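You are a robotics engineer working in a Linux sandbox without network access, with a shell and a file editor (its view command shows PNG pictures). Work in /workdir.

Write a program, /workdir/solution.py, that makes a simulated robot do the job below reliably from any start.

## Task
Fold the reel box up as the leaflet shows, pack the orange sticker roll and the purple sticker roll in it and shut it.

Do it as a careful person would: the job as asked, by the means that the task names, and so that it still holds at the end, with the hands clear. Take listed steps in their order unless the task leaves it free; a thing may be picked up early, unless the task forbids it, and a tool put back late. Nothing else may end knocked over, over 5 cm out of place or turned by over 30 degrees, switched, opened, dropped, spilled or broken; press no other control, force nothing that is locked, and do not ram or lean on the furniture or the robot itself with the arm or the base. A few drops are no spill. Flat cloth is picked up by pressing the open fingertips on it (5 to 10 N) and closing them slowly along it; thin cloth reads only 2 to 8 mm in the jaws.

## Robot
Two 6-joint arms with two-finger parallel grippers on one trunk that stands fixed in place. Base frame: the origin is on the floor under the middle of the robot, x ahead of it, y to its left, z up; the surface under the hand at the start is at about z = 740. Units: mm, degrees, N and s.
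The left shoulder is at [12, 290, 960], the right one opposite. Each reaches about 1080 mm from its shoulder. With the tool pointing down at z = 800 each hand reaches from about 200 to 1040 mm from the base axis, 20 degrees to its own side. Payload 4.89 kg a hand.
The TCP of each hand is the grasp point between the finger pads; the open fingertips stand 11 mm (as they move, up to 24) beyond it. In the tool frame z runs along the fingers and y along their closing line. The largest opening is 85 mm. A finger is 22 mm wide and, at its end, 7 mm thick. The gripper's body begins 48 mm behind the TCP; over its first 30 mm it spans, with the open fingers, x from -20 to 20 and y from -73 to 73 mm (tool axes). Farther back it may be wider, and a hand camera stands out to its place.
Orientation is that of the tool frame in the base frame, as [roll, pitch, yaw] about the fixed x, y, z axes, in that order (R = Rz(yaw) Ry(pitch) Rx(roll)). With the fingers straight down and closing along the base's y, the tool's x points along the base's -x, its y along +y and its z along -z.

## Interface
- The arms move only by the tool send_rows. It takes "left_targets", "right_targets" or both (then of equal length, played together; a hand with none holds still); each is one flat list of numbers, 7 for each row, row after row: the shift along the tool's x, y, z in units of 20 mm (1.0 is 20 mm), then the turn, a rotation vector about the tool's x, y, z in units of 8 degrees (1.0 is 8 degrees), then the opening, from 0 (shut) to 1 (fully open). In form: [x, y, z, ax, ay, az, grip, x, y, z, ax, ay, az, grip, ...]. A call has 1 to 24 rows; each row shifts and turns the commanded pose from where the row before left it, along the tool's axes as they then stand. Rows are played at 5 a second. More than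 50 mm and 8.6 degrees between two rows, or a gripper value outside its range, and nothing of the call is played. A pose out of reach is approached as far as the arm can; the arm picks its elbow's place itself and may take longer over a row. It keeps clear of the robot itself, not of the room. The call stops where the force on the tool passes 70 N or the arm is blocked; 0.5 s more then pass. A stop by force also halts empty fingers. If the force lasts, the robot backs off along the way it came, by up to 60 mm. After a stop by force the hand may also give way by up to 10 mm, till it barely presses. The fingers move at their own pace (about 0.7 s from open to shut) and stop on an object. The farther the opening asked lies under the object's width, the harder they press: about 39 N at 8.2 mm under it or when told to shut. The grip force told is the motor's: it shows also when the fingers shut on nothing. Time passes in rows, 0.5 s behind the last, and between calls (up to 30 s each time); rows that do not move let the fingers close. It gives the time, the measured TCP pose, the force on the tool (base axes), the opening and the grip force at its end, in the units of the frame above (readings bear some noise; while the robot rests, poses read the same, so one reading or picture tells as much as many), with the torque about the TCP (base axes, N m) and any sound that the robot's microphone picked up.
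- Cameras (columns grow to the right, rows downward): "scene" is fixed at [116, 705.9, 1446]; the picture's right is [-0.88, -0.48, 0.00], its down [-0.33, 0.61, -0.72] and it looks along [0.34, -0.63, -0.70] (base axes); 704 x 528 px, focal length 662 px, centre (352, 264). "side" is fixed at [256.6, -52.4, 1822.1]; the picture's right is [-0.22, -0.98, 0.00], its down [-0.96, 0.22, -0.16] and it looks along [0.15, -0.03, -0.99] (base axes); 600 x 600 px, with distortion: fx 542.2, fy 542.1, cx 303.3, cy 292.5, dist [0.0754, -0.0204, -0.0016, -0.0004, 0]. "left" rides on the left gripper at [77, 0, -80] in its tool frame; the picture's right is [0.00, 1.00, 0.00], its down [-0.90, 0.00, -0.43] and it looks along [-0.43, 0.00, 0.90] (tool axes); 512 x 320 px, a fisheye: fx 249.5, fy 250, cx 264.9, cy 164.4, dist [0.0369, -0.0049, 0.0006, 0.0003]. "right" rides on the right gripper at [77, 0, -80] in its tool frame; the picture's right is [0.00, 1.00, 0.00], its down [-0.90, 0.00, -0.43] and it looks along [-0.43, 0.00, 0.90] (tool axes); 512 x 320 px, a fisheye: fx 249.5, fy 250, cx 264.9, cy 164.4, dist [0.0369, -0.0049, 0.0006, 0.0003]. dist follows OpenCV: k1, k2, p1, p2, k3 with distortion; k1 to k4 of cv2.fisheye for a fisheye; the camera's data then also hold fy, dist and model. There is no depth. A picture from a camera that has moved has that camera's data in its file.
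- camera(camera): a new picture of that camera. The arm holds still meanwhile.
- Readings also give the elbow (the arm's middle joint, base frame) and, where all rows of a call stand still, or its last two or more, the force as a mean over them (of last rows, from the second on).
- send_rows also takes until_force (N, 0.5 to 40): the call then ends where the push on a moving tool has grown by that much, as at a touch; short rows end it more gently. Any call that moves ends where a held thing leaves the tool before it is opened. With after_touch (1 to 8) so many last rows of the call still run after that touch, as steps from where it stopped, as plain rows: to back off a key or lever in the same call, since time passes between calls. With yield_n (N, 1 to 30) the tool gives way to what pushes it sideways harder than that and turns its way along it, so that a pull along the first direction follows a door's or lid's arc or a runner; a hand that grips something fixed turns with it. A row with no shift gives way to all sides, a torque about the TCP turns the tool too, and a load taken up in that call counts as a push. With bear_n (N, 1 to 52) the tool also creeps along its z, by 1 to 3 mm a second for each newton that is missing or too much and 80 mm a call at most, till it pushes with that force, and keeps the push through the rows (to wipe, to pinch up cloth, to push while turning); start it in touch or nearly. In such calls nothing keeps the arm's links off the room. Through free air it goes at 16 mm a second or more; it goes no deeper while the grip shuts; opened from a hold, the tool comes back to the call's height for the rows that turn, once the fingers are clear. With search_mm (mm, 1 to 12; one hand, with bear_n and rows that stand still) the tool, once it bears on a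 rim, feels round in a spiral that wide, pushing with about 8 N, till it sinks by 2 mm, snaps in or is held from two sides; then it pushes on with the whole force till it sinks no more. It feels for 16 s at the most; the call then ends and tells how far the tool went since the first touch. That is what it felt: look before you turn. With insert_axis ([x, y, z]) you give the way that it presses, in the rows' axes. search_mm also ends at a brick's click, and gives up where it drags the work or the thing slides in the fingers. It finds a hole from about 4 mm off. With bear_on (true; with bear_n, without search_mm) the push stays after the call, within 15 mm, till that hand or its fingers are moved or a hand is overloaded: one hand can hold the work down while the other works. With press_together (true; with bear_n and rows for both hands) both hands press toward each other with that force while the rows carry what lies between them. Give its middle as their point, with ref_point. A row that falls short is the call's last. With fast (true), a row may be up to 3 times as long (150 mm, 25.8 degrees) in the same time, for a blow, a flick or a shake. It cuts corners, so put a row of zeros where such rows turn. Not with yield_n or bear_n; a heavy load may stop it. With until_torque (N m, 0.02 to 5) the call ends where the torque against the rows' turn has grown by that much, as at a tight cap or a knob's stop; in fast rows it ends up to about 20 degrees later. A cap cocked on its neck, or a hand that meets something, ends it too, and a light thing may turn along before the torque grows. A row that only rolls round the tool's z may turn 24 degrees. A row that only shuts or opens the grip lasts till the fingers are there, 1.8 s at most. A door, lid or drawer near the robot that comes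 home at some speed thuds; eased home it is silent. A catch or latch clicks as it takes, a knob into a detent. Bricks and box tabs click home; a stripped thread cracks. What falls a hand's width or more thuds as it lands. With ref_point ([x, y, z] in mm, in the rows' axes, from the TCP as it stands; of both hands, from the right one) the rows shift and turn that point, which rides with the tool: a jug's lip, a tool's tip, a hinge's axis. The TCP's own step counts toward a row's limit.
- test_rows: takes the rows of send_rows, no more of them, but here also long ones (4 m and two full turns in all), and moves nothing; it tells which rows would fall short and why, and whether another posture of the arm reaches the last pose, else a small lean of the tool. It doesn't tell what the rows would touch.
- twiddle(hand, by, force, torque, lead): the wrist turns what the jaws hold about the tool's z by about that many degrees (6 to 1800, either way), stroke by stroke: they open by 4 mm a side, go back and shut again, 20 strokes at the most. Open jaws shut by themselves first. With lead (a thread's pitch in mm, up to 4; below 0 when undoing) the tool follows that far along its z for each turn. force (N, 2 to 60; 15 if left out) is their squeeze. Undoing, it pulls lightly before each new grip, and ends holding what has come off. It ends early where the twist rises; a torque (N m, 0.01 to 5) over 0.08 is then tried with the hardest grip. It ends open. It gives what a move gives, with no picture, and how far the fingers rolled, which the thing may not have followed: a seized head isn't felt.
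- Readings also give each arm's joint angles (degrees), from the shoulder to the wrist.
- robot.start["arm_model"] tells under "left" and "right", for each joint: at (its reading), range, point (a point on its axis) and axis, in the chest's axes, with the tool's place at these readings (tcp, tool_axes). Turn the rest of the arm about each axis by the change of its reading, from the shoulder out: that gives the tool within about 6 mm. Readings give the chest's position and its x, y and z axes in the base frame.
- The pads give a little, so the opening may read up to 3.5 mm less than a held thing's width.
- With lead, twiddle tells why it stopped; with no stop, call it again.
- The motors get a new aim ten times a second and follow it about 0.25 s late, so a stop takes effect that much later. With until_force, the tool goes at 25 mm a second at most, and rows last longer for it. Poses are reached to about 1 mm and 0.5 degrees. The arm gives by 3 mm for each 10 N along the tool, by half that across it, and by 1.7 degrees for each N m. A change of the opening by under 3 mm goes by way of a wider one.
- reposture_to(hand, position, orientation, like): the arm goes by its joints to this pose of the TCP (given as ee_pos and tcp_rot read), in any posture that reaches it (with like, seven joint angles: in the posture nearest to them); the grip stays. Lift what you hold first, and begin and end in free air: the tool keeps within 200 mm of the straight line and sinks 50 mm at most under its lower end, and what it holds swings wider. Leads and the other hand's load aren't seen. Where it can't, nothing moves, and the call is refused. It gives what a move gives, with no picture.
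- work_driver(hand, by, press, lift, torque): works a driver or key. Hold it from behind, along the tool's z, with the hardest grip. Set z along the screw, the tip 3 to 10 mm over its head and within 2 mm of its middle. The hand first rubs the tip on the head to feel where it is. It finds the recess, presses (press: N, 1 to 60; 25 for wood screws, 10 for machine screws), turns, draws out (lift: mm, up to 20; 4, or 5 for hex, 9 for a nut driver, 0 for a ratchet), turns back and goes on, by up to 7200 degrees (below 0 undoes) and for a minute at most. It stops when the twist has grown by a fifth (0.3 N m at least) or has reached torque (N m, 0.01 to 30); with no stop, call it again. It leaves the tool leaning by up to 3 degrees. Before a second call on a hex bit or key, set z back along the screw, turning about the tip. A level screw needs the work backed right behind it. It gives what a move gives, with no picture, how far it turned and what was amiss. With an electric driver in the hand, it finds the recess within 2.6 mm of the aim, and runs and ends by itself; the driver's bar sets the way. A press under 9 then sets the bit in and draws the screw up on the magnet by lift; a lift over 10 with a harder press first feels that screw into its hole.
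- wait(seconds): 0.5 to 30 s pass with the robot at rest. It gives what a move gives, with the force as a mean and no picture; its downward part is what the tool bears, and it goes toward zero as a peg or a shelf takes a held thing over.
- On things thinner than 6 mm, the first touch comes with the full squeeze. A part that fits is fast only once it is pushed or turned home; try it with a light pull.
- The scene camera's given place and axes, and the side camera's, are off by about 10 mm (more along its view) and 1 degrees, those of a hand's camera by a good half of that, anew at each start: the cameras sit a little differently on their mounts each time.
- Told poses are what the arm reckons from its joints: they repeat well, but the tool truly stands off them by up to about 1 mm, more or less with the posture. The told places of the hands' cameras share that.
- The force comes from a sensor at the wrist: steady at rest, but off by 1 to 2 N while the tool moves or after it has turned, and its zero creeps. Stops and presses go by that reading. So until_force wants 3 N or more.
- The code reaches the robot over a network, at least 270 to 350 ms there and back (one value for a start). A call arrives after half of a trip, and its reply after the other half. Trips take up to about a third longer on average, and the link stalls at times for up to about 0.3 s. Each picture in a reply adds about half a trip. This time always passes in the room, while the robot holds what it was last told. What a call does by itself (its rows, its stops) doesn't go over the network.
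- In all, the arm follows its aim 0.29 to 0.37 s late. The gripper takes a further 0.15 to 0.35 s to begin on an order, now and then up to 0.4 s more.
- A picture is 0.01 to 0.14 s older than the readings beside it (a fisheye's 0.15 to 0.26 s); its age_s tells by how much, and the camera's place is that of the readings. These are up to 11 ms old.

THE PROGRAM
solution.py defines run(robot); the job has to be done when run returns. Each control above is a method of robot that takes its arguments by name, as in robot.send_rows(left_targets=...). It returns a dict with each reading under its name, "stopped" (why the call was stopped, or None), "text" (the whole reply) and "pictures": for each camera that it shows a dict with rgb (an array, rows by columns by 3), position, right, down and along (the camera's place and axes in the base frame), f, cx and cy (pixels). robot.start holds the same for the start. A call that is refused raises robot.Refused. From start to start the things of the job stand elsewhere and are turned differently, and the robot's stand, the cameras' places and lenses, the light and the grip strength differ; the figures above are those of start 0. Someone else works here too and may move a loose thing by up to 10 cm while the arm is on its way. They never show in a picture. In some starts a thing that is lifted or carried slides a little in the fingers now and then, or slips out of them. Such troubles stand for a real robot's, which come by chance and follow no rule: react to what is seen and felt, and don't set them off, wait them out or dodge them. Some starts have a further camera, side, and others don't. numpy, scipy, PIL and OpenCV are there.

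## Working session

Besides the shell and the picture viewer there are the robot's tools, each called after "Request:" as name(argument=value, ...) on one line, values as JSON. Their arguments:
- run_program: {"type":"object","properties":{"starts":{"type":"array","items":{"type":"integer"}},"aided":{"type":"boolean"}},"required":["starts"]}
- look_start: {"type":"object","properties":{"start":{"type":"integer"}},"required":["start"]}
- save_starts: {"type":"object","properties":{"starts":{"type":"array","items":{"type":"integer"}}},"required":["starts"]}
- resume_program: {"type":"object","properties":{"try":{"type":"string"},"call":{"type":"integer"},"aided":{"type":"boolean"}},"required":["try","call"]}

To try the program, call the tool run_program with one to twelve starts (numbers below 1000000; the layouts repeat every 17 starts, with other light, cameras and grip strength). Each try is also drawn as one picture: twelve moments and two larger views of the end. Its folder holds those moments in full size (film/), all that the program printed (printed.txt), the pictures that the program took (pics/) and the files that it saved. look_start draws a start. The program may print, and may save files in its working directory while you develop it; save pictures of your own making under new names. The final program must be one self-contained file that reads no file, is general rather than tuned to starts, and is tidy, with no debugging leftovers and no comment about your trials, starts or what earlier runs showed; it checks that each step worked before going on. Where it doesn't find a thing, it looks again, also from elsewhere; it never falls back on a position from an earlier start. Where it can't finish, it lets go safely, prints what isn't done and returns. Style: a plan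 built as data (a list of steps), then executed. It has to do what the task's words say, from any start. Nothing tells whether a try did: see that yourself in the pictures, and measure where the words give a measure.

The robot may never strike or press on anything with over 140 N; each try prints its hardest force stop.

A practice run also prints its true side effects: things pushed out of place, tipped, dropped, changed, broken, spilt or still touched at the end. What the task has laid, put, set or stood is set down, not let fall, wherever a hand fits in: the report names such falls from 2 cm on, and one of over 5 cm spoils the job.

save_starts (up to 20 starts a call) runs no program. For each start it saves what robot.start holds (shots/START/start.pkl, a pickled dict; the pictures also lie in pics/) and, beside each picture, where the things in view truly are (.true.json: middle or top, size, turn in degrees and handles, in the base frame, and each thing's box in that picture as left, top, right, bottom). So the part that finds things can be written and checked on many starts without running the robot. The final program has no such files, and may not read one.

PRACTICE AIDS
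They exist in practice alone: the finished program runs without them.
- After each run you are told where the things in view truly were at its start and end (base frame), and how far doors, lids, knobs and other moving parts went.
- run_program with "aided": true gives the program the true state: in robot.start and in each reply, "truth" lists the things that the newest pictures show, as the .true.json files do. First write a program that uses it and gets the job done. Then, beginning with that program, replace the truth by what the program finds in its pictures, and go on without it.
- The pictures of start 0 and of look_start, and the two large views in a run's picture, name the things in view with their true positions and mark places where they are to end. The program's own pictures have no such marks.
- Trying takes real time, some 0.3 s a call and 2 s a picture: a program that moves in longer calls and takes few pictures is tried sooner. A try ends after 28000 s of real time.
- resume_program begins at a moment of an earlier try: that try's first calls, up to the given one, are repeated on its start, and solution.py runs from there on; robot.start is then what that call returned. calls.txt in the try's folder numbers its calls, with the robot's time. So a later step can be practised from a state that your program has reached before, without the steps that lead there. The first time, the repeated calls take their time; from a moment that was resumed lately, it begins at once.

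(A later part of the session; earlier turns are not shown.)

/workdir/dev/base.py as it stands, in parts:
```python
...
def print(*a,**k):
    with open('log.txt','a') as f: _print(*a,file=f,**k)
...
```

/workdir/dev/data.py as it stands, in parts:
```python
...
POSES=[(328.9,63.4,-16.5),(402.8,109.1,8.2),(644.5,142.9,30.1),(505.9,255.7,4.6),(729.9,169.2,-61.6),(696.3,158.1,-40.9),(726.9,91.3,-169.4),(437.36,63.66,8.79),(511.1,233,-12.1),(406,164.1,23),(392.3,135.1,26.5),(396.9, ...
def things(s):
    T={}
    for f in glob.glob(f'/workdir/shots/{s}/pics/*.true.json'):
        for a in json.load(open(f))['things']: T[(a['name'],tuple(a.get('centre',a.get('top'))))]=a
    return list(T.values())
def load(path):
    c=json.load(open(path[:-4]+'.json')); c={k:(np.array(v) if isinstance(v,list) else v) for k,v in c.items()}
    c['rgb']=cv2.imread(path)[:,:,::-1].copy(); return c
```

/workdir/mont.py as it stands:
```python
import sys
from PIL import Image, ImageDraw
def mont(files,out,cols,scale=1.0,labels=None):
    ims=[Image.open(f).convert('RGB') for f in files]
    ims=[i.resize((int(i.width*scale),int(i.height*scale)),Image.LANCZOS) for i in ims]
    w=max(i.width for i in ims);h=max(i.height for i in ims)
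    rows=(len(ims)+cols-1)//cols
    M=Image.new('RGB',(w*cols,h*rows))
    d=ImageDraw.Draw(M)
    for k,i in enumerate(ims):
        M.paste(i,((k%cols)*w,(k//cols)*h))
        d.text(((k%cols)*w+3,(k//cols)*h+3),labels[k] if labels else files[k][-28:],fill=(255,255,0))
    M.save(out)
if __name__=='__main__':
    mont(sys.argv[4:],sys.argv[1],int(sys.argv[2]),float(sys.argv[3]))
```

```bash
cd /workdir; cat dev/base.py; cat dev/ops.py
```

```text
import numpy as np, json, pickle
from scipy.spatial.transform import Rotation as Rot
np.set_printoptions(precision=1, suppress=True, linewidth=160)
def unit(v):
    v=np.asarray(v,float); return v/np.linalg.norm(v)
def rot(axis,deg): return Rot.from_rotvec(unit(axis)*np.radians(deg)).as_matrix()
def frame(z,x):
    z=unit(z); x=np.asarray(x,float); x=unit(x-z*(x@z)); return np.column_stack([x,np.cross(z,x),z])
class Rig:
    def __init__(s,robot):
        s.r=robot; s.last=robot.start; s.cmd={}; s.grip={}; s.T={}; s.n=0
        for h in ('left','right'):
            s.sync(h); s.grip[h]=min(1,max(0,round(s.last[h+'_grip_width']/85,2)))
        s.note(robot.start); s.log=[]
        if RESUME:
            e=min(RESUME,key=lambda e:abs(e['t']-s.last['t']))
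            if abs(e['t']-s.last['t'])<1.5 and s.last['t']>0: s.cmd={h:(np.array(p),np.array(R)) for h,(p,R) in e['cmd'].items()}; s.grip=e['grip']; print('resumed',e['t'])
            for h in ('left','right'):
                if np.linalg.norm(s.last[h+'_force'])<4 and np.linalg.norm(s.cmd[h][0]-s.pose(h)[0])>3: s.sync(h)
    def pose(s,h):
        return np.array(s.last[h+'_ee_pos'],float), Rot.from_euler('xyz',s.last[h+'_tcp_rot'],degrees=True).as_matrix()
    def sync(s,h): s.cmd[h]=s.pose(h)
    def note(s,r):
        for k,v in r.items():
            if k not in ('pictures',): s.last={**s.last,k:v}
        odd=[l for l in r.get('text','').split('\n') if l and not l.startswith(('stops so far','stopped in','taken','left_','right_','chest','t:','left joints','right joints'))]
        if odd and s.n: print('  TEXT',r.get('t'),odd)
        s.n+=1
        t=r.get('truth')
        if t:
            if isinstance(t,dict): t=t.get('things',t)
            for a in t:
                s.T[a['name'].replace('reel box ','')]=a
        return r
    def cam(s,c): return s.note(s.r.camera(camera=c))['pictures'][c]
    def rows(s,h,pts):
        p,R=s.cmd[h]; out=[]
        for q,Q,g in pts:
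            out+=list(R.T@(q-p)/20)+list(Rot.from_matrix(R.T@Q).as_rotvec(degrees=True)/8)+[g]
            p,R=q,Q
        return [float(a) for a in out]
    def expand(s,paths,step,turn):
        hs=list(paths); n=max(len(paths[h]) for h in hs); out={h:[] for h in hs}
        cur={h:(*s.cmd[h],s.grip[h]) for h in hs}
        for i in range(n):
            nxt={}; m=1
            for h in hs:
                w=paths[h][min(i,len(paths[h])-1)]
                p=cur[h][0] if w[0] is None else np.array(w[0],float); R=cur[h][1] if len(w)<2 or w[1] is None else w[1]
                g=cur[h][2] if len(w)<3 or w[2] is None else w[2]
                nxt[h]=(p,R,g)
                m=max(m,int(np.ceil(np.linalg.norm(p-cur[h][0])/step-1e-6)),int(np.ceil(np.degrees(Rot.from_matrix(cur[h][1].T@R).magnitude())/turn-1e-6)))
            for h in hs:
                rv=Rot.from_matrix(cur[h][1].T@nxt[h][1]).as_rotvec()
                for k in range(1,m+1):
                    out[h].append((cur[h][0]+(nxt[h][0]-cur[h][0])*k/m,cur[h][1]@Rot.from_rotvec(rv*k/m).as_matrix(),nxt[h][2]))
            cur=nxt
        return out
    def go(s,left=None,right=None,step=40,turn=8,**kw):
        paths={h:p for h,p in (('left',left),('right',right)) if p is not None}
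        pts=s.expand(paths,step,turn); n=len(next(iter(pts.values())))
        for i in range(0,n,24):
            r=s.note(s.r.send_rows(**{h+'_targets':s.rows(h,p[i:i+24]) for h,p in pts.items()},**kw))
            for h,p in pts.items():
                e=p[i:i+24][-1]; s.cmd[h]=e[:2]; s.grip[h]=e[2]
                if r['stopped'] or 'bear_n' in kw: s.sync(h)
            s.log.append(dict(t=s.last['t'],cmd={h:(p.tolist(),R.tolist()) for h,(p,R) in s.cmd.items()},grip=dict(s.grip))); json.dump(s.log,open('state.json','w'))
            if r['stopped']:
                print('  STOP',r['stopped'])
                if 'passed its limit' in r['stopped']: raise RuntimeError('force')
                break
        return r
    def free(s,**paths):
        s.go(**paths)
        for k in range(2):
            bad={h:[p[-1]] for h,p in paths.items() if np.linalg.norm(s.pose(h)[0]-p[-1][0])>3 or Rot.from_matrix(s.pose(h)[1].T@p[-1][1]).magnitude()>.03}
            if not bad: return
            print('  resync',{h:s.pose(h)[0]-s.cmd[h][0] for h in bad})
            for h in bad: s.sync(h)
            s.go(**bad)
        raise RuntimeError('cannot reach')
    def show(s,tag=''):
        l=s.last
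        print(tag,'t',l['t'],*[f"| {h[0]} {np.array(l[h+'_ee_pos'])} err {s.pose(h)[0]-s.cmd[h][0]} F {np.array(l[h+'_force'])} w {l[h+'_grip_width']}" for h in ('left','right')])
def tipoff(w): return 11+np.sqrt(57.5**2-(37-(85.4-w)/2)**2)-44
PARTS=['left side','right side','left front ear','right front ear','left back ear','right back ear','front wall','wall top','inner wall','back wall','lid','left lid wing','right lid wing','lid flap']
def ang(g,tag='',cam=None,all=False):
    if cam: g.cam(cam)
    b=g.T['reel box']
    print('   ',tag,'box',b['centre'],b['yaw'],b['tilt'],' '.join(f"{''.join(w[0] for w in n.split())}={g.T[n]['now']:.0f}" for n in PARTS if n in g.T and abs(g.T[n]['now'])>.7))
class Box:
    def __init__(s,x,y,yaw,z=740): s.o=np.array([x,y,z],float); s.R=rot([0,0,1],yaw)
    def p(s,*a): return s.o+s.R@np.array(a,float).ravel()
    def inv(s,p): return s.R.T@(np.array(p)-s.o)
    def tool(s,tip,z,x,w=0,off=(0,0)):
        R=s.R@frame(z,x)
        return (s.p(*tip)-R@np.array([off[0],off[1],tipoff(w)]),R,w/85)
def tipin(g,B,h):
    p,R=g.pose(h); return B.inv(p+R[:,2]*tipoff(g.last[h+'_grip_width']))
def st(g,B,tag,h):
    print(tag,h[0],'t',g.last['t'],'tip',tipin(g,B,h),'F',B.R.T@np.array(g.last[h+'_force']),'w',g.last[h+'_grip_width'],'err',B.R.T@(g.pose(h)[0]-g.cmd[h][0]))
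CAMR=np.array([[0,1,0],[-.9031,0,-.4294],[-.4294,0,.9031]]).T
def lookpose(cam,along,down):
    R=frame(along,np.cross(down,along))@CAMR.T
    return np.array(cam)-R@np.array([77,0,-80.]),R
def cs(a): return np.cos(np.radians(a)),np.sin(np.radians(a))
DOWN=(0,0,-1)
def W(g,s): g.note(g.r.wait(seconds=s))
_print=print
def print(*a,**k):
    with open('log.txt','a') as f: _print(*a,file=f,**k)
_seen={}
def ang(g,tag='',cam=None,all=False):
    if cam: g.cam(cam)
    b=g.T['reel box']; out=[]
    cur={''.join(w[0] for w in n.split()):round(g.T[n]['now']) for n in PARTS if n in g.T}
    cur['box']=(*[round(v) for v in b['centre']],round(b['yaw']),b['tilt'])
    for k,v in cur.items():
        if all or _seen.get(k,0)!=v: out.append(f'{k}={v}')
    _seen.update(cur); print('   ',tag,' '.join(out))
def sa(g,B,tag,h):
    ang(g,f"{tag} {h[0]} t{g.last['t']:.0f} tip{tipin(g,B,h)} F{(B.R.T@np.array(g.last[h+'_force'])).round()} w{g.last[h+'_grip_width']:.1f}")
def force(g,B,h): return B.R.T@np.array(g.last[h+'_force'])
def relocate(g,B):
    b=g.T['reel box']; B.o[:2]=b['centre'][:2]
    P={'lid':(0,201),'lid flap':(0,294.5),'inner wall':(0,-157.7),'front wall':(0,-103.3),'back wall':(0,103.1)}
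    a=[]
    for n in ('front wall','back wall','right side','left side'):
        if n in g.T and 'pivot' in g.T[n]: pass
    yaw=np.degrees(np.arctan2(B.R[1,0],B.R[0,0]))
    if abs(yaw-b['yaw'])>.6: B.R=rot([0,0,1],b['yaw'])
def pushpath(a0,a1,r,hw=11,L=48):
    pts=[]
    for a in np.linspace(a0,a1,int(abs(a1-a0)/10)+2):
        c,s=cs(a)
        pts.append(((L*c if a<90 else r*c)+1.5*s+hw,1.5+r*s-1.5*c))
    return pts
def lift(g,B,wk,T,out,L,N=16,a_end=48):
    """T(u,z): tool pose with the fingertip u out from the crease"""
    f0=force(g,B,wk)@out; u=L+11-3; z=-1
    for k in range(4):
        g.go(**{wk:[T(u,z)]},step=5); f=force(g,B,wk)@out-f0; st(g,B,f'in {u:.1f} {f:.1f}',wk)
        if f>N-2.5: break
        u-=(N-f)/2.5
    pen=L+11-u; pts=[]
    for a in np.arange(8,a_end+1,8):
        c,s=cs(a); pts.append((L*c+1.5*s+11-pen*np.interp(a,[0,20,60],[1,1,.3]),1.5+L*s-1.5*c-np.interp(a,[0,30,60],[1,2.5,4])))
    g.go(**{wk:[T(*p) for p in pts]}); st(g,B,'up',wk); ang(g)
    return force(g,B,wk)@out-f0
def hold(g,B,hd,x,y,zl,X=(-1,0,0),w=0):
    return lambda z:B.tool((x,y,z),zl,X,w)
def side(g,B,s,wk,hd):
    H=hold(g,B,hd,-40*s,0,[.2*s,-.45 if hd=='left' else .45,-1]); X=(-1,0,0)
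    T=lambda u,z:B.tool((s*(74.1+u),0,z),DOWN,X)
    g.go(**{hd:[H(120),H(15)],wk:[T(66,120),T(66,15)]})
    g.cam(wk)
    g.go(**{hd:[H(-10)],wk:[T(66,-1)]},step=6); st(g,B,'hold',hd)
    for k in range(3):
        if lift(g,B,wk,T,np.array([s,0,0]),48)>3: break
        g.go(**{wk:[T(66,40),T(66,-1)]})
    g.go(**{wk:[T(*p) for p in pushpath(60,140,42)]}); st(g,B,'over',wk); ang(g)
    for a in (148,154,160,166,172):
        g.go(**{wk:[T(*pushpath(a,a,42)[0])]}); st(g,B,'over',wk); ang(g)
        if g.T[('right' if s>0 else 'left')+' side']['now']>146: break
    W(g,10); ang(g)
    g.go(**{wk:[T(*p) for p in pushpath(140,70,42)[::2]]+[T(40,120)]}); ang(g,'rel')
    g.go(**{hd:[H(120)]}); relocate(g,B)
def ear(g,B,s,e,wk,end=160,r=40,zt=25):
    T=lambda u,v,z:B.tool((s*(74.1+2+u),e*(75.7+v),z),DOWN,(-1,0,0))
    def c(a):
        c_,s_=cs(a); return (-r*s_+1.5*c_+11*np.clip(c_*3,-1,1),r*c_+1.5*s_+12)
    g.go(**{wk:[T(50,r,90),T(50,r,zt)]})
    g.go(**{wk:[T(*c(a),zt) for a in np.linspace(-30,end,16)]}); st(g,B,'ear',wk); ang(g)
    W(g,3)
    g.go(**{wk:[T(*c(a),zt) for a in np.linspace(end,end-60,4)]+[T(*c(end-60),100)]}); ang(g,'rel')
def front(g,B,wk,hd):
    H=hold(g,B,hd,0,30,(0,-.4,-1),(0,1,0))
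    T=lambda u,z:B.tool((0,-79.2-u,z),DOWN,(0,-1,0))
    g.go(**{hd:[H(120),H(15)],wk:[T(116,120),T(116,15)]})
    g.cam(wk)
    g.go(**{hd:[H(-10)],wk:[T(116,-1)]},step=6); st(g,B,'hold',hd)
    lift(g,B,wk,T,np.array([0,-1,0]),100.3,N=10,a_end=40)
    g.go(**{wk:[T(97*cs(a)[0]+12.5,97*cs(a)[1]-np.interp(a,[40,100],[2,10])) for a in (50,60,70,80,90,100)]}); st(g,B,'over',wk); ang(g)
    for a in (30,45,60):
        g.go(**{wk:[T(-53*cs(a)[1]+11.5,48+53*cs(a)[0]-10)]}); st(g,B,'over',wk); ang(g)
    W(g,5); g.cam(hd)
    g.go(**{wk:[T(0,85),T(60,80),T(100,70)]}); ang(g,'rel')
def roll(g,B,wk,hd):
    def P(psi,lam,r=30):
        c,s=cs(psi); c2,s2=cs(psi/2)
        cp=np.array([-79.2+6.9*s2+r*s-1.5*c,49.5+6.9*c2+r*c+1.5*s])
        cl,sl=cs(lam); ey=np.array([cl,sl])
        A=cp-ey*np.interp(psi+lam,[60,100],[12,0])
        w=38 if psi<100 else (A[0]+80.7)/cl
        m=A-ey*w/2
        return B.tool((0,m[0],m[1]),(0,sl,-cl),(-1,0,0),w)
    p=P(0,20)
    sh=lambda y,z:(p[0]+B.R@[0,y,z],p[1],p[2])
    g.go(**{wk:[sh(-80,20),sh(-80,-20)]}); g.cam(wk)
    g.go(**{wk:[sh(-50,-15),sh(-25,-3),p]},step=10); st(g,B,'0',wk); ang(g)
    for psi,lam in ((20,20),(40,20),(60,20),(75,20),(90,20),(100,20),(110,17),(120,13),(130,9),(140,5),(150,0),(160,0),(170,0)):
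        g.go(**{wk:[P(psi,lam)]},step=5); ang(g,f'{psi} {force(g,B,wk)} {g.last[wk+"_grip_width"]}')
        if psi in (90,140): g.cam(wk); g.cam(hd)
    r=g.go(**{wk:[B.tool((0,-75.7,20),DOWN,(-1,0,0),4)]*5}); st(g,B,'pinch',wk); ang(g); print([l for l in r['text'].split('\n') if 'left_' not in l and 'right_' not in l and 'chest' not in l])
    W(g,2)
    g.go(**{wk:[B.tool((0,-75.7,20),DOWN,(-1,0,0),30)]*3+[B.tool((0,-75.7,100),DOWN,(-1,0,0),30)]}); ang(g,'rel',wk)

def nudge(g,B,s,wk):
    T=lambda u,z:B.tool((s*(74.1+1.5+11+u),0,z),DOWN,(-1,0,0))
    g.go(**{wk:[T(25,90),T(25,35)]}); g.go(**{wk:[T(-2,35)]},step=10); st(g,B,'nudge',wk); ang(g)
    g.go(**{wk:[T(15,35),T(15,100)]}); ang(g)
```

```bash
cd /workdir; for f in e3 e4 e5 e6 ops2 ops3 e12 e13; do echo "#### $f"; cat dev/$f.py; done
```

```text
#### e3
def run(robot):
    g=Rig(robot); B=Box(437.36,63.66,8.79)
    side(g,B,1,'right','left')
    g.go(right=[B.tool((50,-150,150),DOWN,(-1,0,0))],left=[B.tool((0,50,150),DOWN,(-1,0,0))])
    side(g,B,-1,'right','left')
    H=hold(g,B,'left',0,150,(0,-.2,-1),(0,1,0),85)
    g.go(left=[H(120),H(10)]); g.go(left=[H(-7)],step=6); g.cam('right')
    ear(g,B,-1,-1,'right'); ear(g,B,1,-1,'right')
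    g.go(left=[H(120)]); relocate(g,B)
    H=hold(g,B,'right',0,-150,(0,.2,-1),(0,-1,0),85)
    g.go(right=[H(120),H(10)]); g.go(right=[H(-7)],step=6); g.cam('left')
    g.go(left=[B.tool((0,150,120),DOWN,(-1,0,0))])
    ear(g,B,-1,1,'left'); ear(g,B,1,1,'left')
    nudge(g,B,1,'left'); nudge(g,B,-1,'left')
    g.go(right=[H(120)]); ang(g,'end','scene');relocate(g,B)
    g.go(left=[B.tool((0,100,150),DOWN,(-1,0,0))],right=[B.tool((0,-200,150),DOWN,(0,-1,0))])
    front(g,B,'right','left')
    roll(g,B,'right','left')
#### e4
def front(g,B,wk,hd):
    H=hold(g,B,hd,0,30,(0,-.4,-1),(0,1,0))
    T=lambda u,z:B.tool((0,-79.2-11-u,z),DOWN,(0,-1,0))
    A=lambda c,a,ov:T(c*cs(a)[0]+1.5*cs(a)[1],1.5+c*cs(a)[1]-ov)
    g.go(**{hd:[H(120),H(15)],wk:[T(105,120),T(105,15)]})
    g.cam(wk)
    g.go(**{hd:[H(-10)],wk:[T(105,-1)]},step=6)
    g.go(**{wk:[T(96.3,-1)]},step=5); sa(g,B,'in',wk)
    g.go(**{wk:[A(96-a/20,a,2.5) for a in (6,12,20,28,36,44)]}); sa(g,B,'up',wk)
    W(g,2); sa(g,B,'up',wk)
    g.go(**{wk:[T(110,70),T(110,20),T(108,1)]}); sa(g,B,'rel',wk)
    g.go(**{wk:[T(94,1)]}); sa(g,B,'in',wk)
    for grp in ((20,30),(40,50),(60,70),(80,90),(100,)):
        g.go(**{wk:[A(93,a,np.interp(a,[10,50,90],[16,16,22])) for a in grp]}); sa(g,B,'up',wk)
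    for u,z in ((-25,60),(-25,52)):
        g.go(**{wk:[T(u,z)]}); sa(g,B,'up',wk)
    W(g,5); g.cam(hd)
    g.go(**{wk:[T(0,70),T(30,70),T(70,70)]}); sa(g,B,'rel',wk)
def roll(g,B,wk,hd):
    def P(psi,lam,r=30):
        c,s=cs(psi); c2,s2=cs(psi/2)
        cp=np.array([-79.2+6.9*s2+r*s-1.5*c,49.5+6.9*c2+r*c+1.5*s])
        cl,sl=cs(lam); ey=np.array([cl,sl])
        A=cp-ey*np.interp(psi+lam,[60,100],[12,0])
        w=38 if psi<100 else (A[0]+80.7)/cl
        m=A-ey*w/2
        return B.tool((0,m[0],m[1]),(0,sl,-cl),(-1,0,0),w)
    p=P(0,20)
    sh=lambda y,z:(p[0]+B.R@[0,y,z],p[1],p[2])
    g.go(**{wk:[sh(-80,20),sh(-80,-20)]}); g.cam(wk)
    g.go(**{wk:[sh(-50,-15),sh(-25,-3),p]},step=10); sa(g,B,'0',wk)
    for psi,lam in ((20,20),(40,20),(60,20),(75,20),(90,20),(100,20),(110,17),(120,13),(130,9),(140,5),(150,0),(160,0),(170,0)):
        g.go(**{wk:[P(psi,lam)]},step=5); sa(g,B,f'{psi}',wk)
        if psi in (90,140): g.cam(wk); g.cam(hd)
    r=g.go(**{wk:[B.tool((0,-75.7,20),DOWN,(-1,0,0),4)]*5}); sa(g,B,'pinch',wk)
    W(g,2)
    g.go(**{wk:[B.tool((0,-75.7,20),DOWN,(-1,0,0),30)]*3+[B.tool((0,-75.7,100),DOWN,(-1,0,0),30)]}); ang(g,'rel',wk)
def run(robot):
    g=Rig(robot); B=Box(440,64,8.6); g.cam('scene')
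    front(g,B,'right','left')
    roll(g,B,'right','left')
#### e5
def roll(g,B,wk,hd):
    def P(yo,zi,lam,w):
        cl,sl=cs(lam); m=np.array([yo,zi-w*sl])+np.array([cl,sl])*w/2
        return B.tool((0,m[0],m[1]),(0,sl,-cl),(-1,0,0),w)
    w=33
    g.go(**{wk:[P(-210,100,20,w),P(-210,65,20,w)]})
    g.go(**{wk:[P(-170,68,20,w),P(-130,78,20,w),P(-105,72,20,w),P(-90,62,20,w),P(-82,54,20,w)]},step=10); sa(g,B,'0',wk)
    for yo,zi,lam in ((-81,45,15),(-81,38,8),(-81,30,0),(-81,22,0),(-81,14,0),(-81,8,0)):
        g.go(**{wk:[P(yo,zi,lam,w)]},step=5); sa(g,B,f'{zi}',wk)
    g.cam(wk)
    for w in (26,20,14,4):
        r=g.go(**{wk:[P(-81+(3 if w==4 else 0),8,0,w)]*3}); sa(g,B,'pinch',wk)
    W(g,2); g.cam(wk)
    g.go(**{wk:[B.tool((0,-75.7,8),DOWN,(-1,0,0),30)]*4}); sa(g,B,'open',wk)
    g.go(**{wk:[B.tool((0,-75.7,100),DOWN,(-1,0,0),30)]},step=10); ang(g,'rel',wk)
def run(robot):
    g=Rig(robot); B=Box(440.5,64,8.5); g.cam('scene')
    roll(g,B,'right','left')
#### e6
def run(robot):
    g=Rig(robot); B=Box(441.5,64,8.4); wk='right'
    print([k for k in robot.start])
    T=lambda z,w,x=0,y=-75.7:B.tool((x,y,z),DOWN,(-1,0,0),w)
    g.go(right=[T(8,4)]*4); sa(g,B,'pinch',wk)
    g.go(right=[T(8,30)]*4); sa(g,B,'open',wk)
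    g.go(right=[T(70,30),T(70,0),T(70,0),T(55,0)]); sa(g,B,'above',wk)
    for z in (50,47,44,41):
        g.go(right=[T(z,0)],step=3); sa(g,B,'press',wk)
    W(g,3)
    g.go(right=[T(80,0)]); sa(g,B,'up',wk)
    W(g,10); sa(g,B,'up',wk)
    g.go(right=[(*lookpose(B.p(0,-60,200),B.R@[0,-.2,-1],B.R@[0,1,0]),1)],left=[B.tool((0,200,200),DOWN,(0,1,0))]); g.cam('right'); sa(g,B,'up',wk)
#### ops2
def lift(g,B,wk,T,out,L,N=14,a_end=48):
    f0=force(g,B,wk)@out; u=L+11-3; z=-1
    for k in range(4):
        g.go(**{wk:[T(u,z)]},step=5); f=force(g,B,wk)@out-f0
        if f>N-2.5: break
        u-=(N-f)/2.5
    pen=L+11-u; pts=[]; print('pen',pen,f)
    for a in np.arange(8,a_end+1,8):
        c,s=cs(a); pts.append((L*c+1.5*s+11-pen*np.interp(a,[0,20,60],[1,1,.3]),1.5+L*s-1.5*c-np.interp(a,[0,30,60],[1,2.5,4])))
    g.go(**{wk:[T(*p) for p in pts]}); sa(g,B,'up',wk)
    return force(g,B,wk)@out-f0
def flap(g,B,o,out,X,L,over,wait,wk):
    o=np.array(o,float); out=np.array(out,float)
    T=lambda u,z:B.tool(o+out*u+[0,0,z],DOWN,X)
    g.free(**{wk:[T(L+18,70),T(L+18,25)]}); g.cam(wk)
    g.go(**{wk:[T(L+18,-1)]},step=6)
    for k in range(3):
        if lift(g,B,wk,T,out,L)>3: break
        g.go(**{wk:[T(L+18,40),T(L+18,-1)]})
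    g.go(**{wk:[T(*p) for p in pushpath(60,over[0],L-6,L=L)]}); sa(g,B,'over',wk)
    for a in over[1:]:
        g.go(**{wk:[T(*pushpath(a,a,L-6,L=L)[0])]}); sa(g,B,'over',wk)
    W(g,wait); ang(g)
    g.go(**{wk:[T(*p) for p in pushpath(min(140,over[-1]),50,L-6,L=L)[::2]]+[T(50,60)]}); ang(g,'rel')
#### ops3
TIPS=np.array([(x,y,z) for x in (-11,11) for y,z in ((-7,0),(7,0),(-13,-4),(13,-4))],float)
def touch(B,pt,n,z,X):
    """closed fingers touching the plane through pt with outer normal n"""
    R=frame(z,X); P=TIPS@R.T; d=P@np.array(n,float); w=np.exp(-(d-d.min())/.7); sup=w@P/w.sum()
    sup=sup+np.array(n)*(d.min()-sup@np.array(n))
    return B.tool(np.array(pt)-sup,z,X)
def polar(y0,z0,r,a,off=1.5):
    c,s=cs(a); return (0,y0+r*c+off*s,z0+r*s-off*c),(0,s,-c)
def lean(l): return (0,-cs(l)[1],-cs(l)[0])
SX=(-1,0,0)
def step6(g,B,wk='left',hd='right'):
    H=lambda z:B.tool((0,0,z),(0,.45,-1),(0,-1,0))
    T=lambda u,z:B.tool((0,79+11+u,z),DOWN,(0,1,0))
    A=lambda c,a,ov:T(c*cs(a)[0]+1.5*cs(a)[1],1.5+c*cs(a)[1]-ov)
    g.free(right=[H(120),H(20)],left=[T(243,90),T(243,20)]); g.go(right=[H(-7)],left=[T(243,-1)],step=6); g.cam('left')
    g.go(left=[T(232.5,-1)],step=5); sa(g,B,'in',wk)
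    g.go(left=[A(232.5-a/12,a,2.5) for a in (3,6,10,15,20,25,30,35,40,45)]); sa(g,B,'up',wk)
    W(g,4); g.go(left=[T(255,150),T(265,60)]); sa(g,B,'rel',wk)
    g.free(left=[B.tool((0,350,60),lean(50),SX),B.tool((0,345,11),lean(50),SX)])
    g.go(left=[B.tool((0,300,11),lean(50),SX)],step=10); sa(g,B,'under',wk)
    for grp in ((10,20,30),(45,60),(75,90),(100,112)):
        g.go(left=[touch(B,*polar(79,1.5,213,a),lean(np.interp(a,[30,110],[50,20])),SX) for a in grp]); sa(g,B,'wedge',wk)
    g.go(left=[touch(B,*polar(79,1.5,213,a),lean(np.interp(a,[30,110],[50,20])),SX) for a in (90,70,50)]); sa(g,B,'rel',wk)
    g.go(left=[B.tool((0,250,260),DOWN,SX),B.tool((0,110,260),DOWN,SX)])
    def I(a):
        p,n=polar(79,1.5,210,a,-1.5); return touch(B,p,-np.array(n),DOWN,SX)
    for grp in ((80,60,45,30),(15,0),(-1,)):
        g.go(left=[I(a) for a in grp]); sa(g,B,'back',wk)
    W(g,8); ang(g)
    g.go(right=[H(100)]); ang(g,'holder off')
def step7(g,B):
    H=lambda x,y,z:B.tool((x,y,z),(0,.45,-1),(0,-1,0))
    g.free(right=[H(-25,160,100),H(-25,160,30)]); g.go(right=[H(-25,160,-10)],step=6); g.go(left=[B.tool((0,290,70),DOWN,SX)]); ang(g,'lid held'); relocate(g,B)
    flap(g,B,(69.5,215,0),(1,0,0),SX,36.7,(140,152,163),8,'left')
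    g.go(right=[H(-25,160,20),H(25,160,20)]); ang(g,'off'); g.go(right=[H(25,160,-10)],step=6); relocate(g,B)
    flap(g,B,(-69.5,215,0),(-1,0,0),SX,36.7,(140,152,163),8,'left')
    g.go(right=[H(25,160,20),H(0,180,20)]); g.go(right=[H(0,180,-10)],step=6); relocate(g,B)
    flap(g,B,(0,275,0),(0,1,0),(0,1,0),39,(105,),2,'left')
    g.go(right=[H(0,180,100)]); g.cam('left'); ang(g,'done'); relocate(g,B)
def run(robot):
    g=Rig(robot); B=Box(440,71,8.4)
    D=lambda z:B.tool((0,0,z),DOWN,(0,-1,0),60)
    g.free(left=[B.tool((0,300,200),DOWN,(0,1,0))]); g.free(right=[D(100),D(100),D(15)]); g.go(right=[D(-2)],step=5)
    B=Box(520,20,0); g.go(right=[D(-2)],step=10,turn=3); g.free(right=[D(100)]); g.cam('right'); ang(g); relocate(g,B)
    step6(g,B); step7(g,B)
#### e12
def raise_(g,B,wk='left',hd='right'):
    H=lambda z:B.tool((0,10,z),(0,.45,-1),(0,-1,0))
    def G(th,phi,w,d=12,ch=196):
        c,s=cs(th); c2,s2=cs(phi)
        return B.tool((0,79+ch*c+d*c2,1.5+ch*s+d*s2),(0,-c2,-s2),SX,w)
    g.free(right=[H(140),H(20)],left=[G(4,65,40,90),G(4,65,40,50)]); g.go(right=[H(-7)],left=[G(4,65,40)],step=8); sa(g,B,'at',wk)
    g.go(left=[G(4,65,0)]*6); sa(g,B,'pinch',wk)
    for grp in ((10,20),(30,40),(50,60),(70,80),(88,)):
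        g.go(left=[G(a,np.interp(a,[4,90],[65,125]),0) for a in grp],step=20); sa(g,B,'up',wk)
    W(g,5)
    g.go(left=[G(a,np.interp(a,[4,90],[65,125]),0) for a in (80,70,60,52)],step=20); sa(g,B,'down',wk)
    g.go(left=[G(52,98,40)]*4+[G(52,98,40,70)]); sa(g,B,'rel',wk)
    g.go(right=[H(100)]); g.cam('right'); ang(g)
def close(g,B):
    wk='left'; hd='right'
    H=lambda z,y=-76.5:B.tool((0,y,z),(0,.35,-1),(0,-1,0))
    def P(a,r,lam,bw=90,gap=0):
        c,s=cs(a); cl,sl=cs(lam); c2,s2=cs(a+lam); n=1.5+11*abs(s2)+gap; rc=r+11*c2
        return B.tool((0,79+48*cs(bw)[0]+rc*c+n*s,1.5+48*cs(bw)[1]+rc*s-n*c),(0,-sl,-cl),(0,1,0))
    g.free(right=[H(100),H(65)],left=[B.tool((0,300,230),DOWN,SX),B.tool((0,330,200),lean(30),(0,1,0)),P(50,130,45,47,40),P(50,80,45,47,20)]); g.go(right=[H(40)],step=6); sa(g,B,'hold',hd)
    for p in ((55,80,45,50),(75,80,40,68),(100,78,38,88),(115,75,38),(130,73,38),(140,76,38),(152,78,38)):
        g.go(left=[P(*p)],step=12,turn=5); sa(g,B,f'{p}',wk)
    def F(a,f,d,lam=15,gap=0):
        c,s=cs(a); c2,s2=cs(a+f); cl,sl=cs(lam); n=1.5+gap
        return B.tool((0,79+148*c+d*c2+n*s2-11*cl,49.5+148*s+d*s2-n*c2-11*sl),(0,sl,-cl),(0,-1,0))
    g.go(right=[H(58),H(60,-130),H(125,-130),F(152,57,32,gap=15)]); sa(g,B,'F',hd); g.cam('right')
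    for f,d in ((65,32),(75,31),(90,29),(104,27)):
        g.go(right=[F(152,f,d)],step=6); sa(g,B,f'f{f}',hd); sa(g,B,'',wk)
    for a in (157,162,166):
        g.go(right=[F(a,104,26)],left=[P(a,78,38)],step=5); sa(g,B,f'a{a}',hd); sa(g,B,'',wk)
    g.cam('right')
    g.go(right=[F(165,104,26,gap=15),H(90,-130)],step=10); sa(g,B,'out',wk)
    for a in (172,178,182,185):
        g.go(left=[P(a,78,38)],step=4); sa(g,B,f'a{a}',wk)
    Q=lambda z:B.tool((0,-52,z),(0,.35,-1),(0,-1,0))
    g.go(right=[Q(90),Q(58)]); g.go(right=[Q(50)],step=3); sa(g,B,'press',hd)
    g.go(left=[P(160,78,38),B.tool((0,150,150),DOWN,(0,1,0))]); sa(g,B,'rel',wk)
    W(g,10)
    g.go(right=[Q(60)],step=3); sa(g,B,'rel',hd)
    g.go(right=[Q(150)]); sa(g,B,'rel',hd)
    g.cam('right'); W(g,30); ang(g,'end','right',True)
def run(robot):
    g=Rig(robot); B=Box(508,34,4); g.cam('scene'); ang(g,all=True); relocate(g,B)
    raise_(g,B); relocate(g,B); close(g,B)
#### e13
def run(robot):
    g=Rig(robot); B=Box(510,32,3.3); g.cam('scene'); ang(g,all=True)
    wk='left'; hd='right'
    H=lambda z,y=-76.5:B.tool((0,y,z),(0,.35,-1),(0,-1,0))
    def P(a,r,lam,bw=90,gap=0):
        c,s=cs(a); cl,sl=cs(lam); c2,s2=cs(a+lam); n=1.5+11*abs(s2)+gap; rc=r+11*c2
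        return B.tool((0,79+48*cs(bw)[0]+rc*c+n*s,1.5+48*cs(bw)[1]+rc*s-n*c),(0,-sl,-cl),(0,1,0))
    F=lambda y,z:B.tool((0,y,z),(0,cs(15)[1],-cs(15)[0]),(0,-1,0))
    for a in (169,172,174):
        g.go(right=[F(-79,56)],left=[P(a,78,38)],step=5); sa(g,B,f'a{a}',hd); sa(g,B,'',wk)
    g.cam('right')
    g.go(right=[F(-90,60),H(90,-130)],step=10); sa(g,B,'out',wk)
    for a in (178,182,185):
        g.go(left=[P(a,78,38)],step=4); sa(g,B,f'a{a}',wk)
    Q=lambda z:B.tool((0,-52,z),(0,.35,-1),(0,-1,0))
    g.go(right=[Q(90),Q(58)]); g.go(right=[Q(50)],step=3); sa(g,B,'press',hd)
    g.go(left=[P(160,78,38),B.tool((0,150,150),DOWN,(0,1,0))]); sa(g,B,'rel',wk)
    W(g,10)
    g.go(right=[Q(60)],step=3); sa(g,B,'rel',hd)
    g.go(right=[Q(150)]); sa(g,B,'rel',hd)
    g.cam('right'); W(g,30); ang(g,'end','right',True); W(g,30); ang(g,'end','right',True)
```

```bash
cd /workdir; cat dev/d1.py dev/data.py mk.sh lg.sh /tmp/t1.py; ls runs; ls shots/0 shots/0/*
```

```text
import json
def run(robot):
    A=Arms(robot); L=[]
    def snap(h):
        p=A.picture(h); A.adopt(h); L.append(dict(h=h,pos=A.reading[h+'_ee_pos'],rot=A.reading[h+'_tcp_rot'],cam=list(map(float,p['position']))))
    b=[a for a in robot.start['truth'] if a['name']=='reel box'][0]
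    A.travel({h:[Pose(A.aim[h].place*[1,1,0]+[0,0,1140],A.aim[h].axes,FULL)] for h in HANDS})
    for x in (650,360):
        A.travel({h:[tool_pose((x,y,TABLE+380),opening=FULL)] for h,y in (('left',260),('right',-160))})
        for h in HANDS: snap(h)
    R=turn((0,0,1),b['yaw']); c=np.array(b['centre'],float)+R@[0,60,0]; c[2]=TABLE
    for h,o in (('right','left'),('left','right')):
        park=tool_pose((480,c[1]+(400 if o=='left' else -400),TABLE+330),opening=FULL)
        A.travel({o:[park]})
        for az,ht,lean in ((180,300,0),(105,300,0),(180,200,10),(255,300,0)):
            X=np.array([*cs(az),0]); z=np.array(DOWN)+X*np.tan(np.radians(lean))
            A.travel({h:[tool_pose(c+[0,0,ht],z,X,FULL)]}); snap(h)
    json.dump(L,open('poses.json','w'))
import json,glob,pickle,numpy as np,cv2
POSES=[(328.9,63.4,-16.5),(402.8,109.1,8.2),(644.5,142.9,30.1),(505.9,255.7,4.6),(729.9,169.2,-61.6),(696.3,158.1,-40.9),(726.9,91.3,-169.4),(437.36,63.66,8.79),(511.1,233,-12.1),(406,164.1,23),(392.3,135.1,26.5),(396.9,117.7,-9.5),(433,136.1,-18.3),(349.4,149.8,-12.2),(408.6,241.9,-14.2),(426.7,147.3,-7.9),(401.8,170.1,-24.6)]
def things(s):
    T={}
    for f in glob.glob(f'/workdir/shots/{s}/pics/*.true.json'):
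        for a in json.load(open(f))['things']: T[(a['name'],tuple(a.get('centre',a.get('top'))))]=a
    return list(T.values())
def load(path):
    c=json.load(open(path[:-4]+'.json')); c={k:(np.array(v) if isinstance(v,list) else v) for k,v in c.items()}
    c['rgb']=cv2.imread(path)[:,:,::-1].copy(); return c
#!/bin/bash
# mk.sh [-r rundir] files...
if [ "$1" = -r ]; then f=$(find runs/$2* -name state.json|head -1); echo "RESUME=$(cat $f)" > solution.py; shift 2; else echo "RESUME=None" > solution.py; fi
cat dev/base.py "$@" >> solution.py; python3 -m py_compile solution.py
#!/bin/bash
d=$(ls -d runs/* | tail -1); [ -n "$1" ] && d=$(ls -d runs/$1* | tail -1); echo $d; cat $(find $d -name log.txt) | cut -c1-220
import sys,time; sys.path.insert(0,'/workdir/dev')
from data import *
exec(''.join(open(f'/workdir/src/{f}.py').read() for f in ('a_core','b_box','c_see')))
np.set_printoptions(precision=2,suppress=True,linewidth=200)
def views(d):
    C={h:Camera() for h in HANDS}
    return C,[View(load(f),C[f.split('_')[-1][:-4]]) for f in sorted(glob.glob(d+'/pics/*.png')) if '/000_' not in f]
if __name__=='__main__':
  for d,s in (('031_start11',11),('032_start0',0),('032_start6',6)):
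    C,V=views('/workdir/runs/'+d); t=time.time()
    b,q=fit_edges(V,Box(POSES[s]),cameras=list(C.values()),reaches=(14,10,6,3,3))
    print(s,b.place-POSES[s],q,[c.mount for c in C.values()],time.time()-t)
    for v in V[2:]:
        b2,q=fit_edges([v],b); print('   ',b2.place-b.place,round(q,2),end='')
    print()
002_start7
003_start7
004_start7
005_start7
006_start7
007_start7
008_start7
009_start7
010_start7
011_start7
012_start7
013_start7
014_start7
015_start7
016_start7
017_start7
018_start7
019_start7
020_start7
021_start7
022_start7
023_start7
024_start7
025_start7
026_start7
027_start7
028_start7
029_start7
031_start11
032_start0
032_start4
032_start6
shots/0/start.pkl

shots/0:
pics
start.pkl

shots/0/pics:
000_left.json
000_left.png
000_left.true.json
000_right.json
000_right.png
000_right.true.json
000_scene.json
000_scene.png
000_scene.true.json
000_side.json
000_side.png
000_side.true.json
```

View /workdir/start0/pics/000_scene.png

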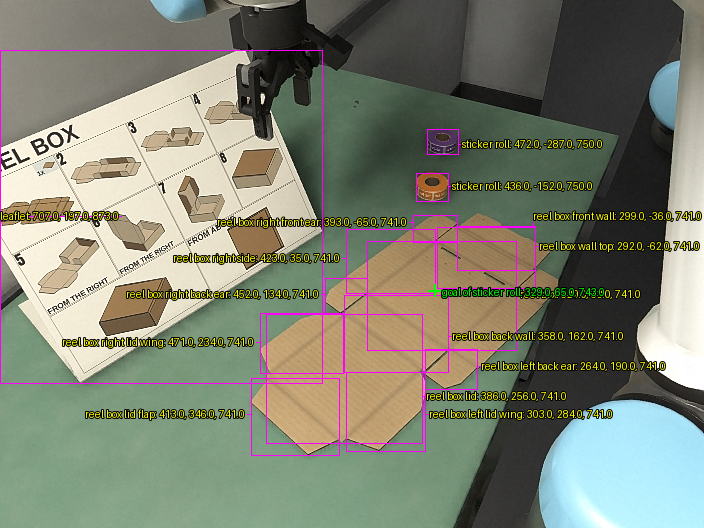

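```bash
cd /workdir; python3 - <<'E'
import sys; sys.path.insert(0,'dev')
from data import *
for s in range(17):
    print(s,POSES[s],[(a['name'][:6],a.get('centre'),a.get('yaw')) for a in things(s) if not a['name'].startswith('reel')])
print(json.load(open('shots/0/pics/000_scene.true.json'))['things'][:3])
E
python3 mont.py /tmp/all.png 5 0.5 $(for s in $(seq 0 16); do echo shots/$s/pics/000_scene.png; done); ls pics
```

```text
0 (328.9, 63.4, -16.5) [('sticke', [436.0, -152.0, 750.0], -94.0), ('sticke', [472.0, -287.0, 750.0], -150.0), ('leafle', [707.0, 197.0, 873.0], -108.0)]
1 (402.8, 109.1, 8.2) [('sticke', [658.0, -12.0, 750.0], -95.0), ('sticke', [421.0, -157.0, 750.0], -146.0), ('leafle', [753.0, 296.0, 873.0], -93.0)]
2 (644.5, 142.9, 30.1) [('sticke', [795.0, -82.0, 750.0], -159.0), ('sticke', [866.0, -169.0, 750.0], 114.0)]
3 (505.9, 255.7, 4.6) [('sticke', [448.0, 1.0, 750.0], 171.0), ('sticke', [474.0, -110.0, 750.0], 41.0)]
4 (729.9, 169.2, -61.6) [('sticke', [498.0, -54.0, 750.0], 141.0), ('sticke', [636.0, -109.0, 750.0], 105.0)]
5 (696.3, 158.1, -40.9) [('sticke', [451.0, 8.0, 750.0], 138.0), ('sticke', [745.0, -85.0, 750.0], -108.0)]
6 (726.9, 91.3, -169.4) [('sticke', [533.0, 25.0, 750.0], 76.0), ('sticke', [595.0, -106.0, 750.0], 57.0)]
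7 (437.36, 63.66, 8.79) [('sticke', [389.0, -202.0, 750.0], 72.0), ('sticke', [595.0, -358.0, 750.0], 42.0), ('leafle', [830.0, -30.0, 873.0], -86.0)]
8 (511.1, 233, -12.1) [('sticke', [359.0, 5.0, 750.0], -58.0), ('sticke', [681.0, -52.0, 750.0], -68.0)]
9 (406, 164.1, 23) [('sticke', [410.0, -84.0, 750.0], 114.0), ('sticke', [499.0, -171.0, 750.0], 121.0), ('leafle', [787.0, 222.0, 873.0], -85.0)]
10 (392.3, 135.1, 26.5) [('sticke', [417.0, -123.0, 750.0], 170.0), ('sticke', [547.0, -74.0, 750.0], 77.0), ('leafle', [744.0, 280.0, 873.0], -94.0)]
11 (396.9, 117.7, -9.5) [('sticke', [419.0, -134.0, 750.0], 21.0), ('sticke', [613.0, -18.0, 750.0], 22.0), ('leafle', [705.0, 260.0, 873.0], -100.0)]
12 (433, 136.1, -18.3) [('sticke', [263.0, -63.0, 750.0], -144.0), ('sticke', [387.0, -102.0, 750.0], 81.0), ('leafle', [713.0, 0.0, 873.0], -88.0)]
13 (349.4, 149.8, -12.2) [('sticke', [357.0, -207.0, 750.0], 62.0), ('sticke', [677.0, -59.0, 750.0], -40.0), ('leafle', [756.0, 256.0, 873.0], -87.0)]
14 (408.6, 241.9, -14.2) [('sticke', [250.0, -195.0, 750.0], -154.0), ('sticke', [480.0, -150.0, 750.0], -60.0), ('leafle', [711.0, 226.0, 873.0], -93.0)]
15 (426.7, 147.3, -7.9) [('sticke', [384.0, -98.0, 750.0], -111.0), ('sticke', [555.0, -262.0, 750.0], 59.0), ('leafle', [770.0, -36.0, 873.0], -87.0)]
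16 (401.8, 170.1, -24.6) [('sticke', [304.0, -164.0, 750.0], 114.0), ('sticke', [474.0, -121.0, 750.0], -122.0), ('leafle', [696.0, 169.0, 873.0], -105.0)]
[{'name': 'reel box', 'centre': [329.0, 63.0, 741.0], 'size': [148.0, 158.0, 3.0], 'yaw': -17.0, 'tilt': 0, 'foot_top_z': [740.0, 743.0], 'box': [367, 241, 516, 350]}, {'name': 'sticker roll', 'centre': [436.0, -152.0, 750.0], 'size': [54.0, 51.0, 20.0], 'yaw': -94.0, 'tilt': 0, 'foot_top_z': [740.0, 760.0], 'box': [416, 173, 448, 201]}, {'name': 'reel box inside', 'top': [329.0, 65.0, 743.0], 'size': [121.0, 121.0], 'yaw': -17.0}]
```

View /tmp/all.png

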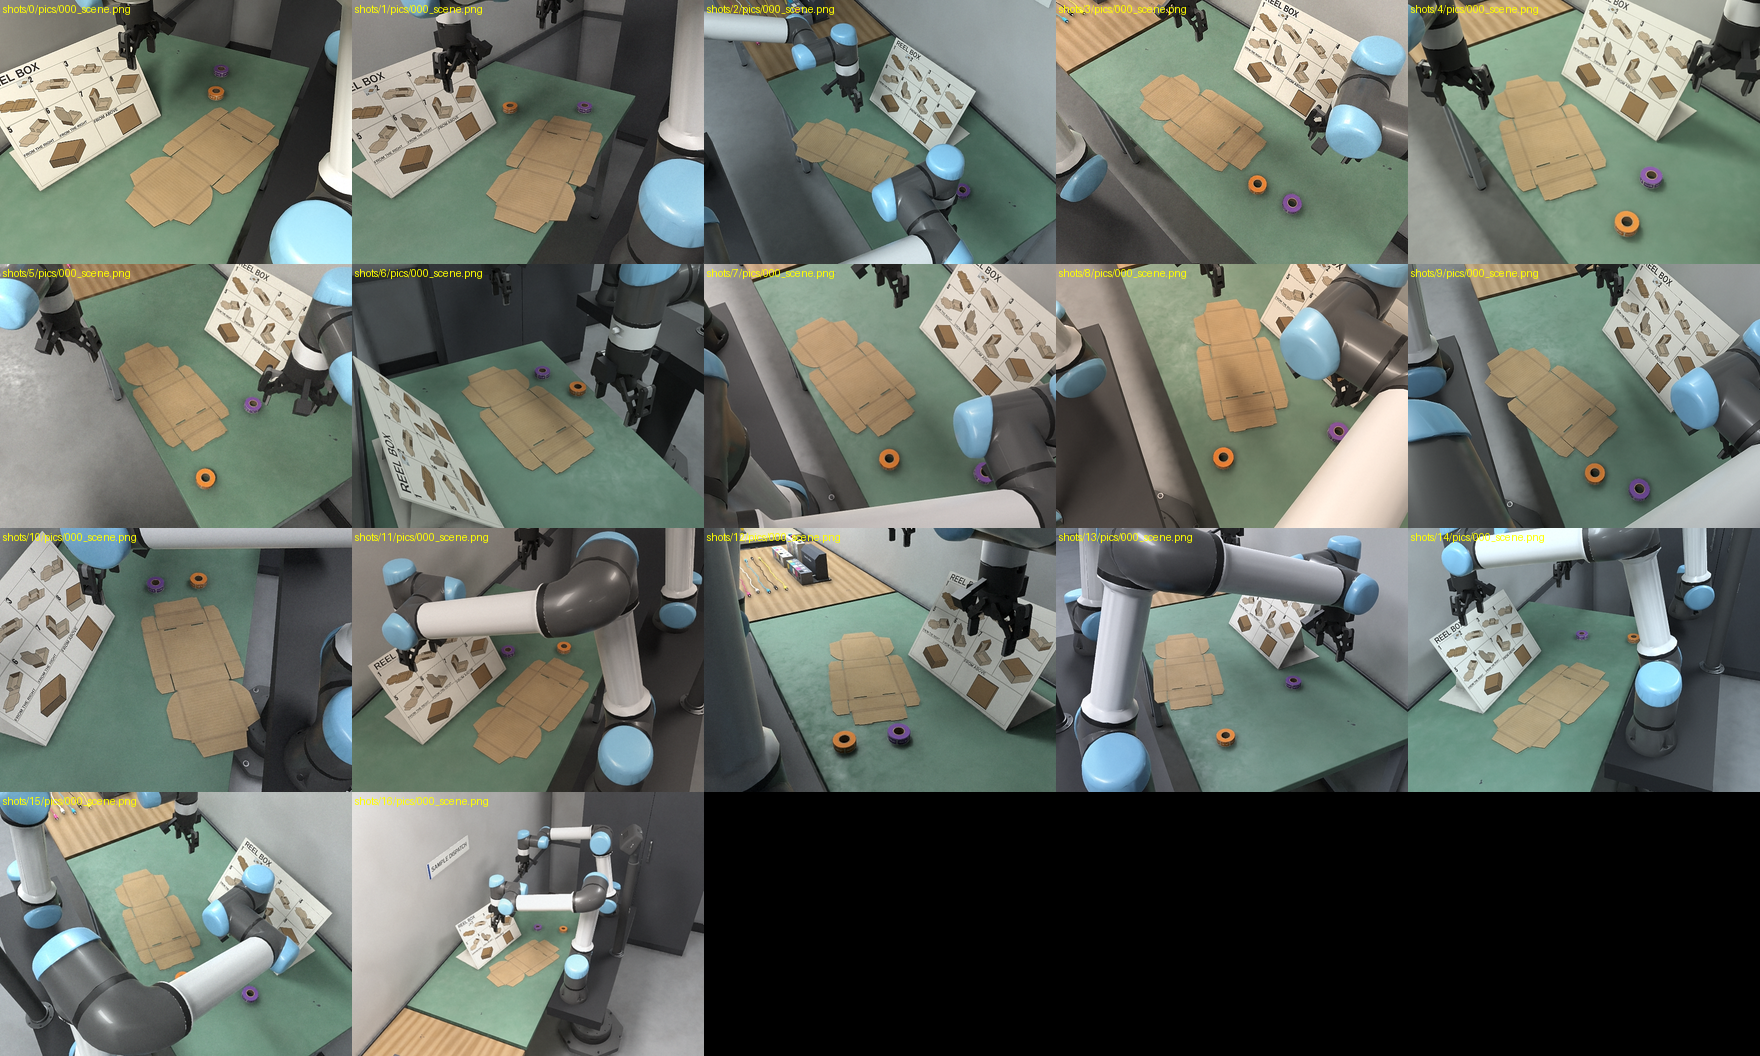

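```bash
cd /workdir; for r in runs/00[6-9]* runs/01[0-2]*; do echo $r $(ls $r | tr '\n' ' ') $(cat $(find $r -name log.txt -o -name printed.txt) | wc -l); done; cat runs/008*/printed.txt | grep -v "^over\|^in \|^up" | cut -c1-170 | head -70
```

```text
runs/006_start7 calls.txt film film.png pics printed.txt solution.py 72
runs/007_start7 calls.txt film film.png pics printed.txt solution.py 24
runs/008_start7 calls.txt film film.png pics printed.txt solution.py 45
runs/009_start7 calls.txt film film.png pics printed.txt solution.py state.json 30
runs/010_start7 calls.txt film film.png pics printed.txt solution.py state.json 40
runs/011_start7 calls.txt film film.png pics printed.txt solution.py state.json 34
runs/012_start7 calls.txt film film.png pics printed.txt solution.py state.json 82
hold l t 6.6 tip [-40.3  -0.3   4. ] F [-2.6  3.4 37.5] w 0.0 err [-0.2  0.1 13.9]
     box [437.0, 63.0, 741.0] 9.0 0 rs=48
     box [437.0, 63.0, 741.0] 9.0 0 rs=134
    rel box [437.0, 63.0, 741.0] 9.0 0 rs=70
    rel box [437.0, 63.0, 741.0] 9.0 0 rs=70
     box [437.0, 63.0, 741.0] 9.0 0 rs=134
held r t 24.8 tip [57.7  0.2 31.5] F [3.5 1.3 2. ] w 0.0 err [0.3 0.2 1.1]
     box [437.0, 63.0, 741.0] 9.0 0 rs=134
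    rel box [438.0, 63.0, 741.0] 9.0 0 rs=76
    rel box [438.0, 63.0, 741.0] 9.0 0 rs=76
     box [438.0, 63.0, 741.0] 9.0 0 rs=135 rfe=-1 rbe=-1
held r t 45.6 tip [57.6  0.1 31.5] F [ 3.  -0.3  2.6] w 0.0 err [0.2 0.1 1.1]
     box [438.0, 63.0, 741.0] 9.0 0 rs=135 rfe=-1 rbe=-1
    rel box [438.0, 63.0, 741.0] 9.0 0 rs=80 rfe=-1 rbe=-1
    rel box [438.0, 63.0, 741.0] 9.0 0 rs=80 rfe=-1 rbe=-1
     box [438.0, 63.0, 741.0] 9.0 0 rs=134 rfe=-1 rbe=-1
held r t 86.2 tip [57.9  0.2 31.5] F [ 2.1 -0.4  2. ] w 0.0 err [0.5 0.2 1.1]
     box [438.0, 63.0, 741.0] 9.0 0 rs=134 rfe=-1 rbe=-1
    rel box [438.0, 63.0, 741.0] 9.0 0 rs=80 rfe=-1 rbe=-1
    rel box [438.0, 63.0, 741.0] 9.0 0 rs=80 rfe=-1 rbe=-1
     box [438.0, 63.0, 741.0] 9.0 0 rs=135 rfe=-1 rbe=-1
held r t 126.4 tip [57.9 -0.2 31.5] F [2.5 1.4 2.1] w 0.0 err [ 0.4 -0.2  1.1]
     box [438.0, 63.0, 741.0] 9.0 0 rs=135 rfe=-1 rbe=-1
    rel box [438.0, 63.0, 741.0] 9.0 0 rs=80 rfe=-1 rbe=-1
    rel box [438.0, 63.0, 741.0] 9.0 0 rs=80 rfe=-1 rbe=-1
hold l t 142.5 tip [40.   0.7  3.8] F [-8.8  3.7 38.2] w 0.0 err [-0.1  1.  13.7]
     box [439.0, 64.0, 741.0] 9.0 0 rs=80 rfe=-1 rbe=-1
     box [439.0, 64.0, 741.0] 9.0 0 rs=80 rfe=-1 rbe=-1
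     box [439.0, 64.0, 741.0] 9.0 0 rs=80 rfe=-1 rbe=-1
held r t 185.3 tip [-58.4  -0.5  30.6] F [-0.   0.6 -0.1] w 0.0 err [-1.  -0.4  0.2]
     box [440.0, 63.0, 741.0] 9.0 0 rs=80 rfe=-1 rbe=-1
    rel box [440.0, 63.0, 741.0] 9.0 0 rs=80 rfe=-1 rbe=-1
    rel box [440.0, 63.0, 741.0] 9.0 0 rs=80 rfe=-1 rbe=-1
```

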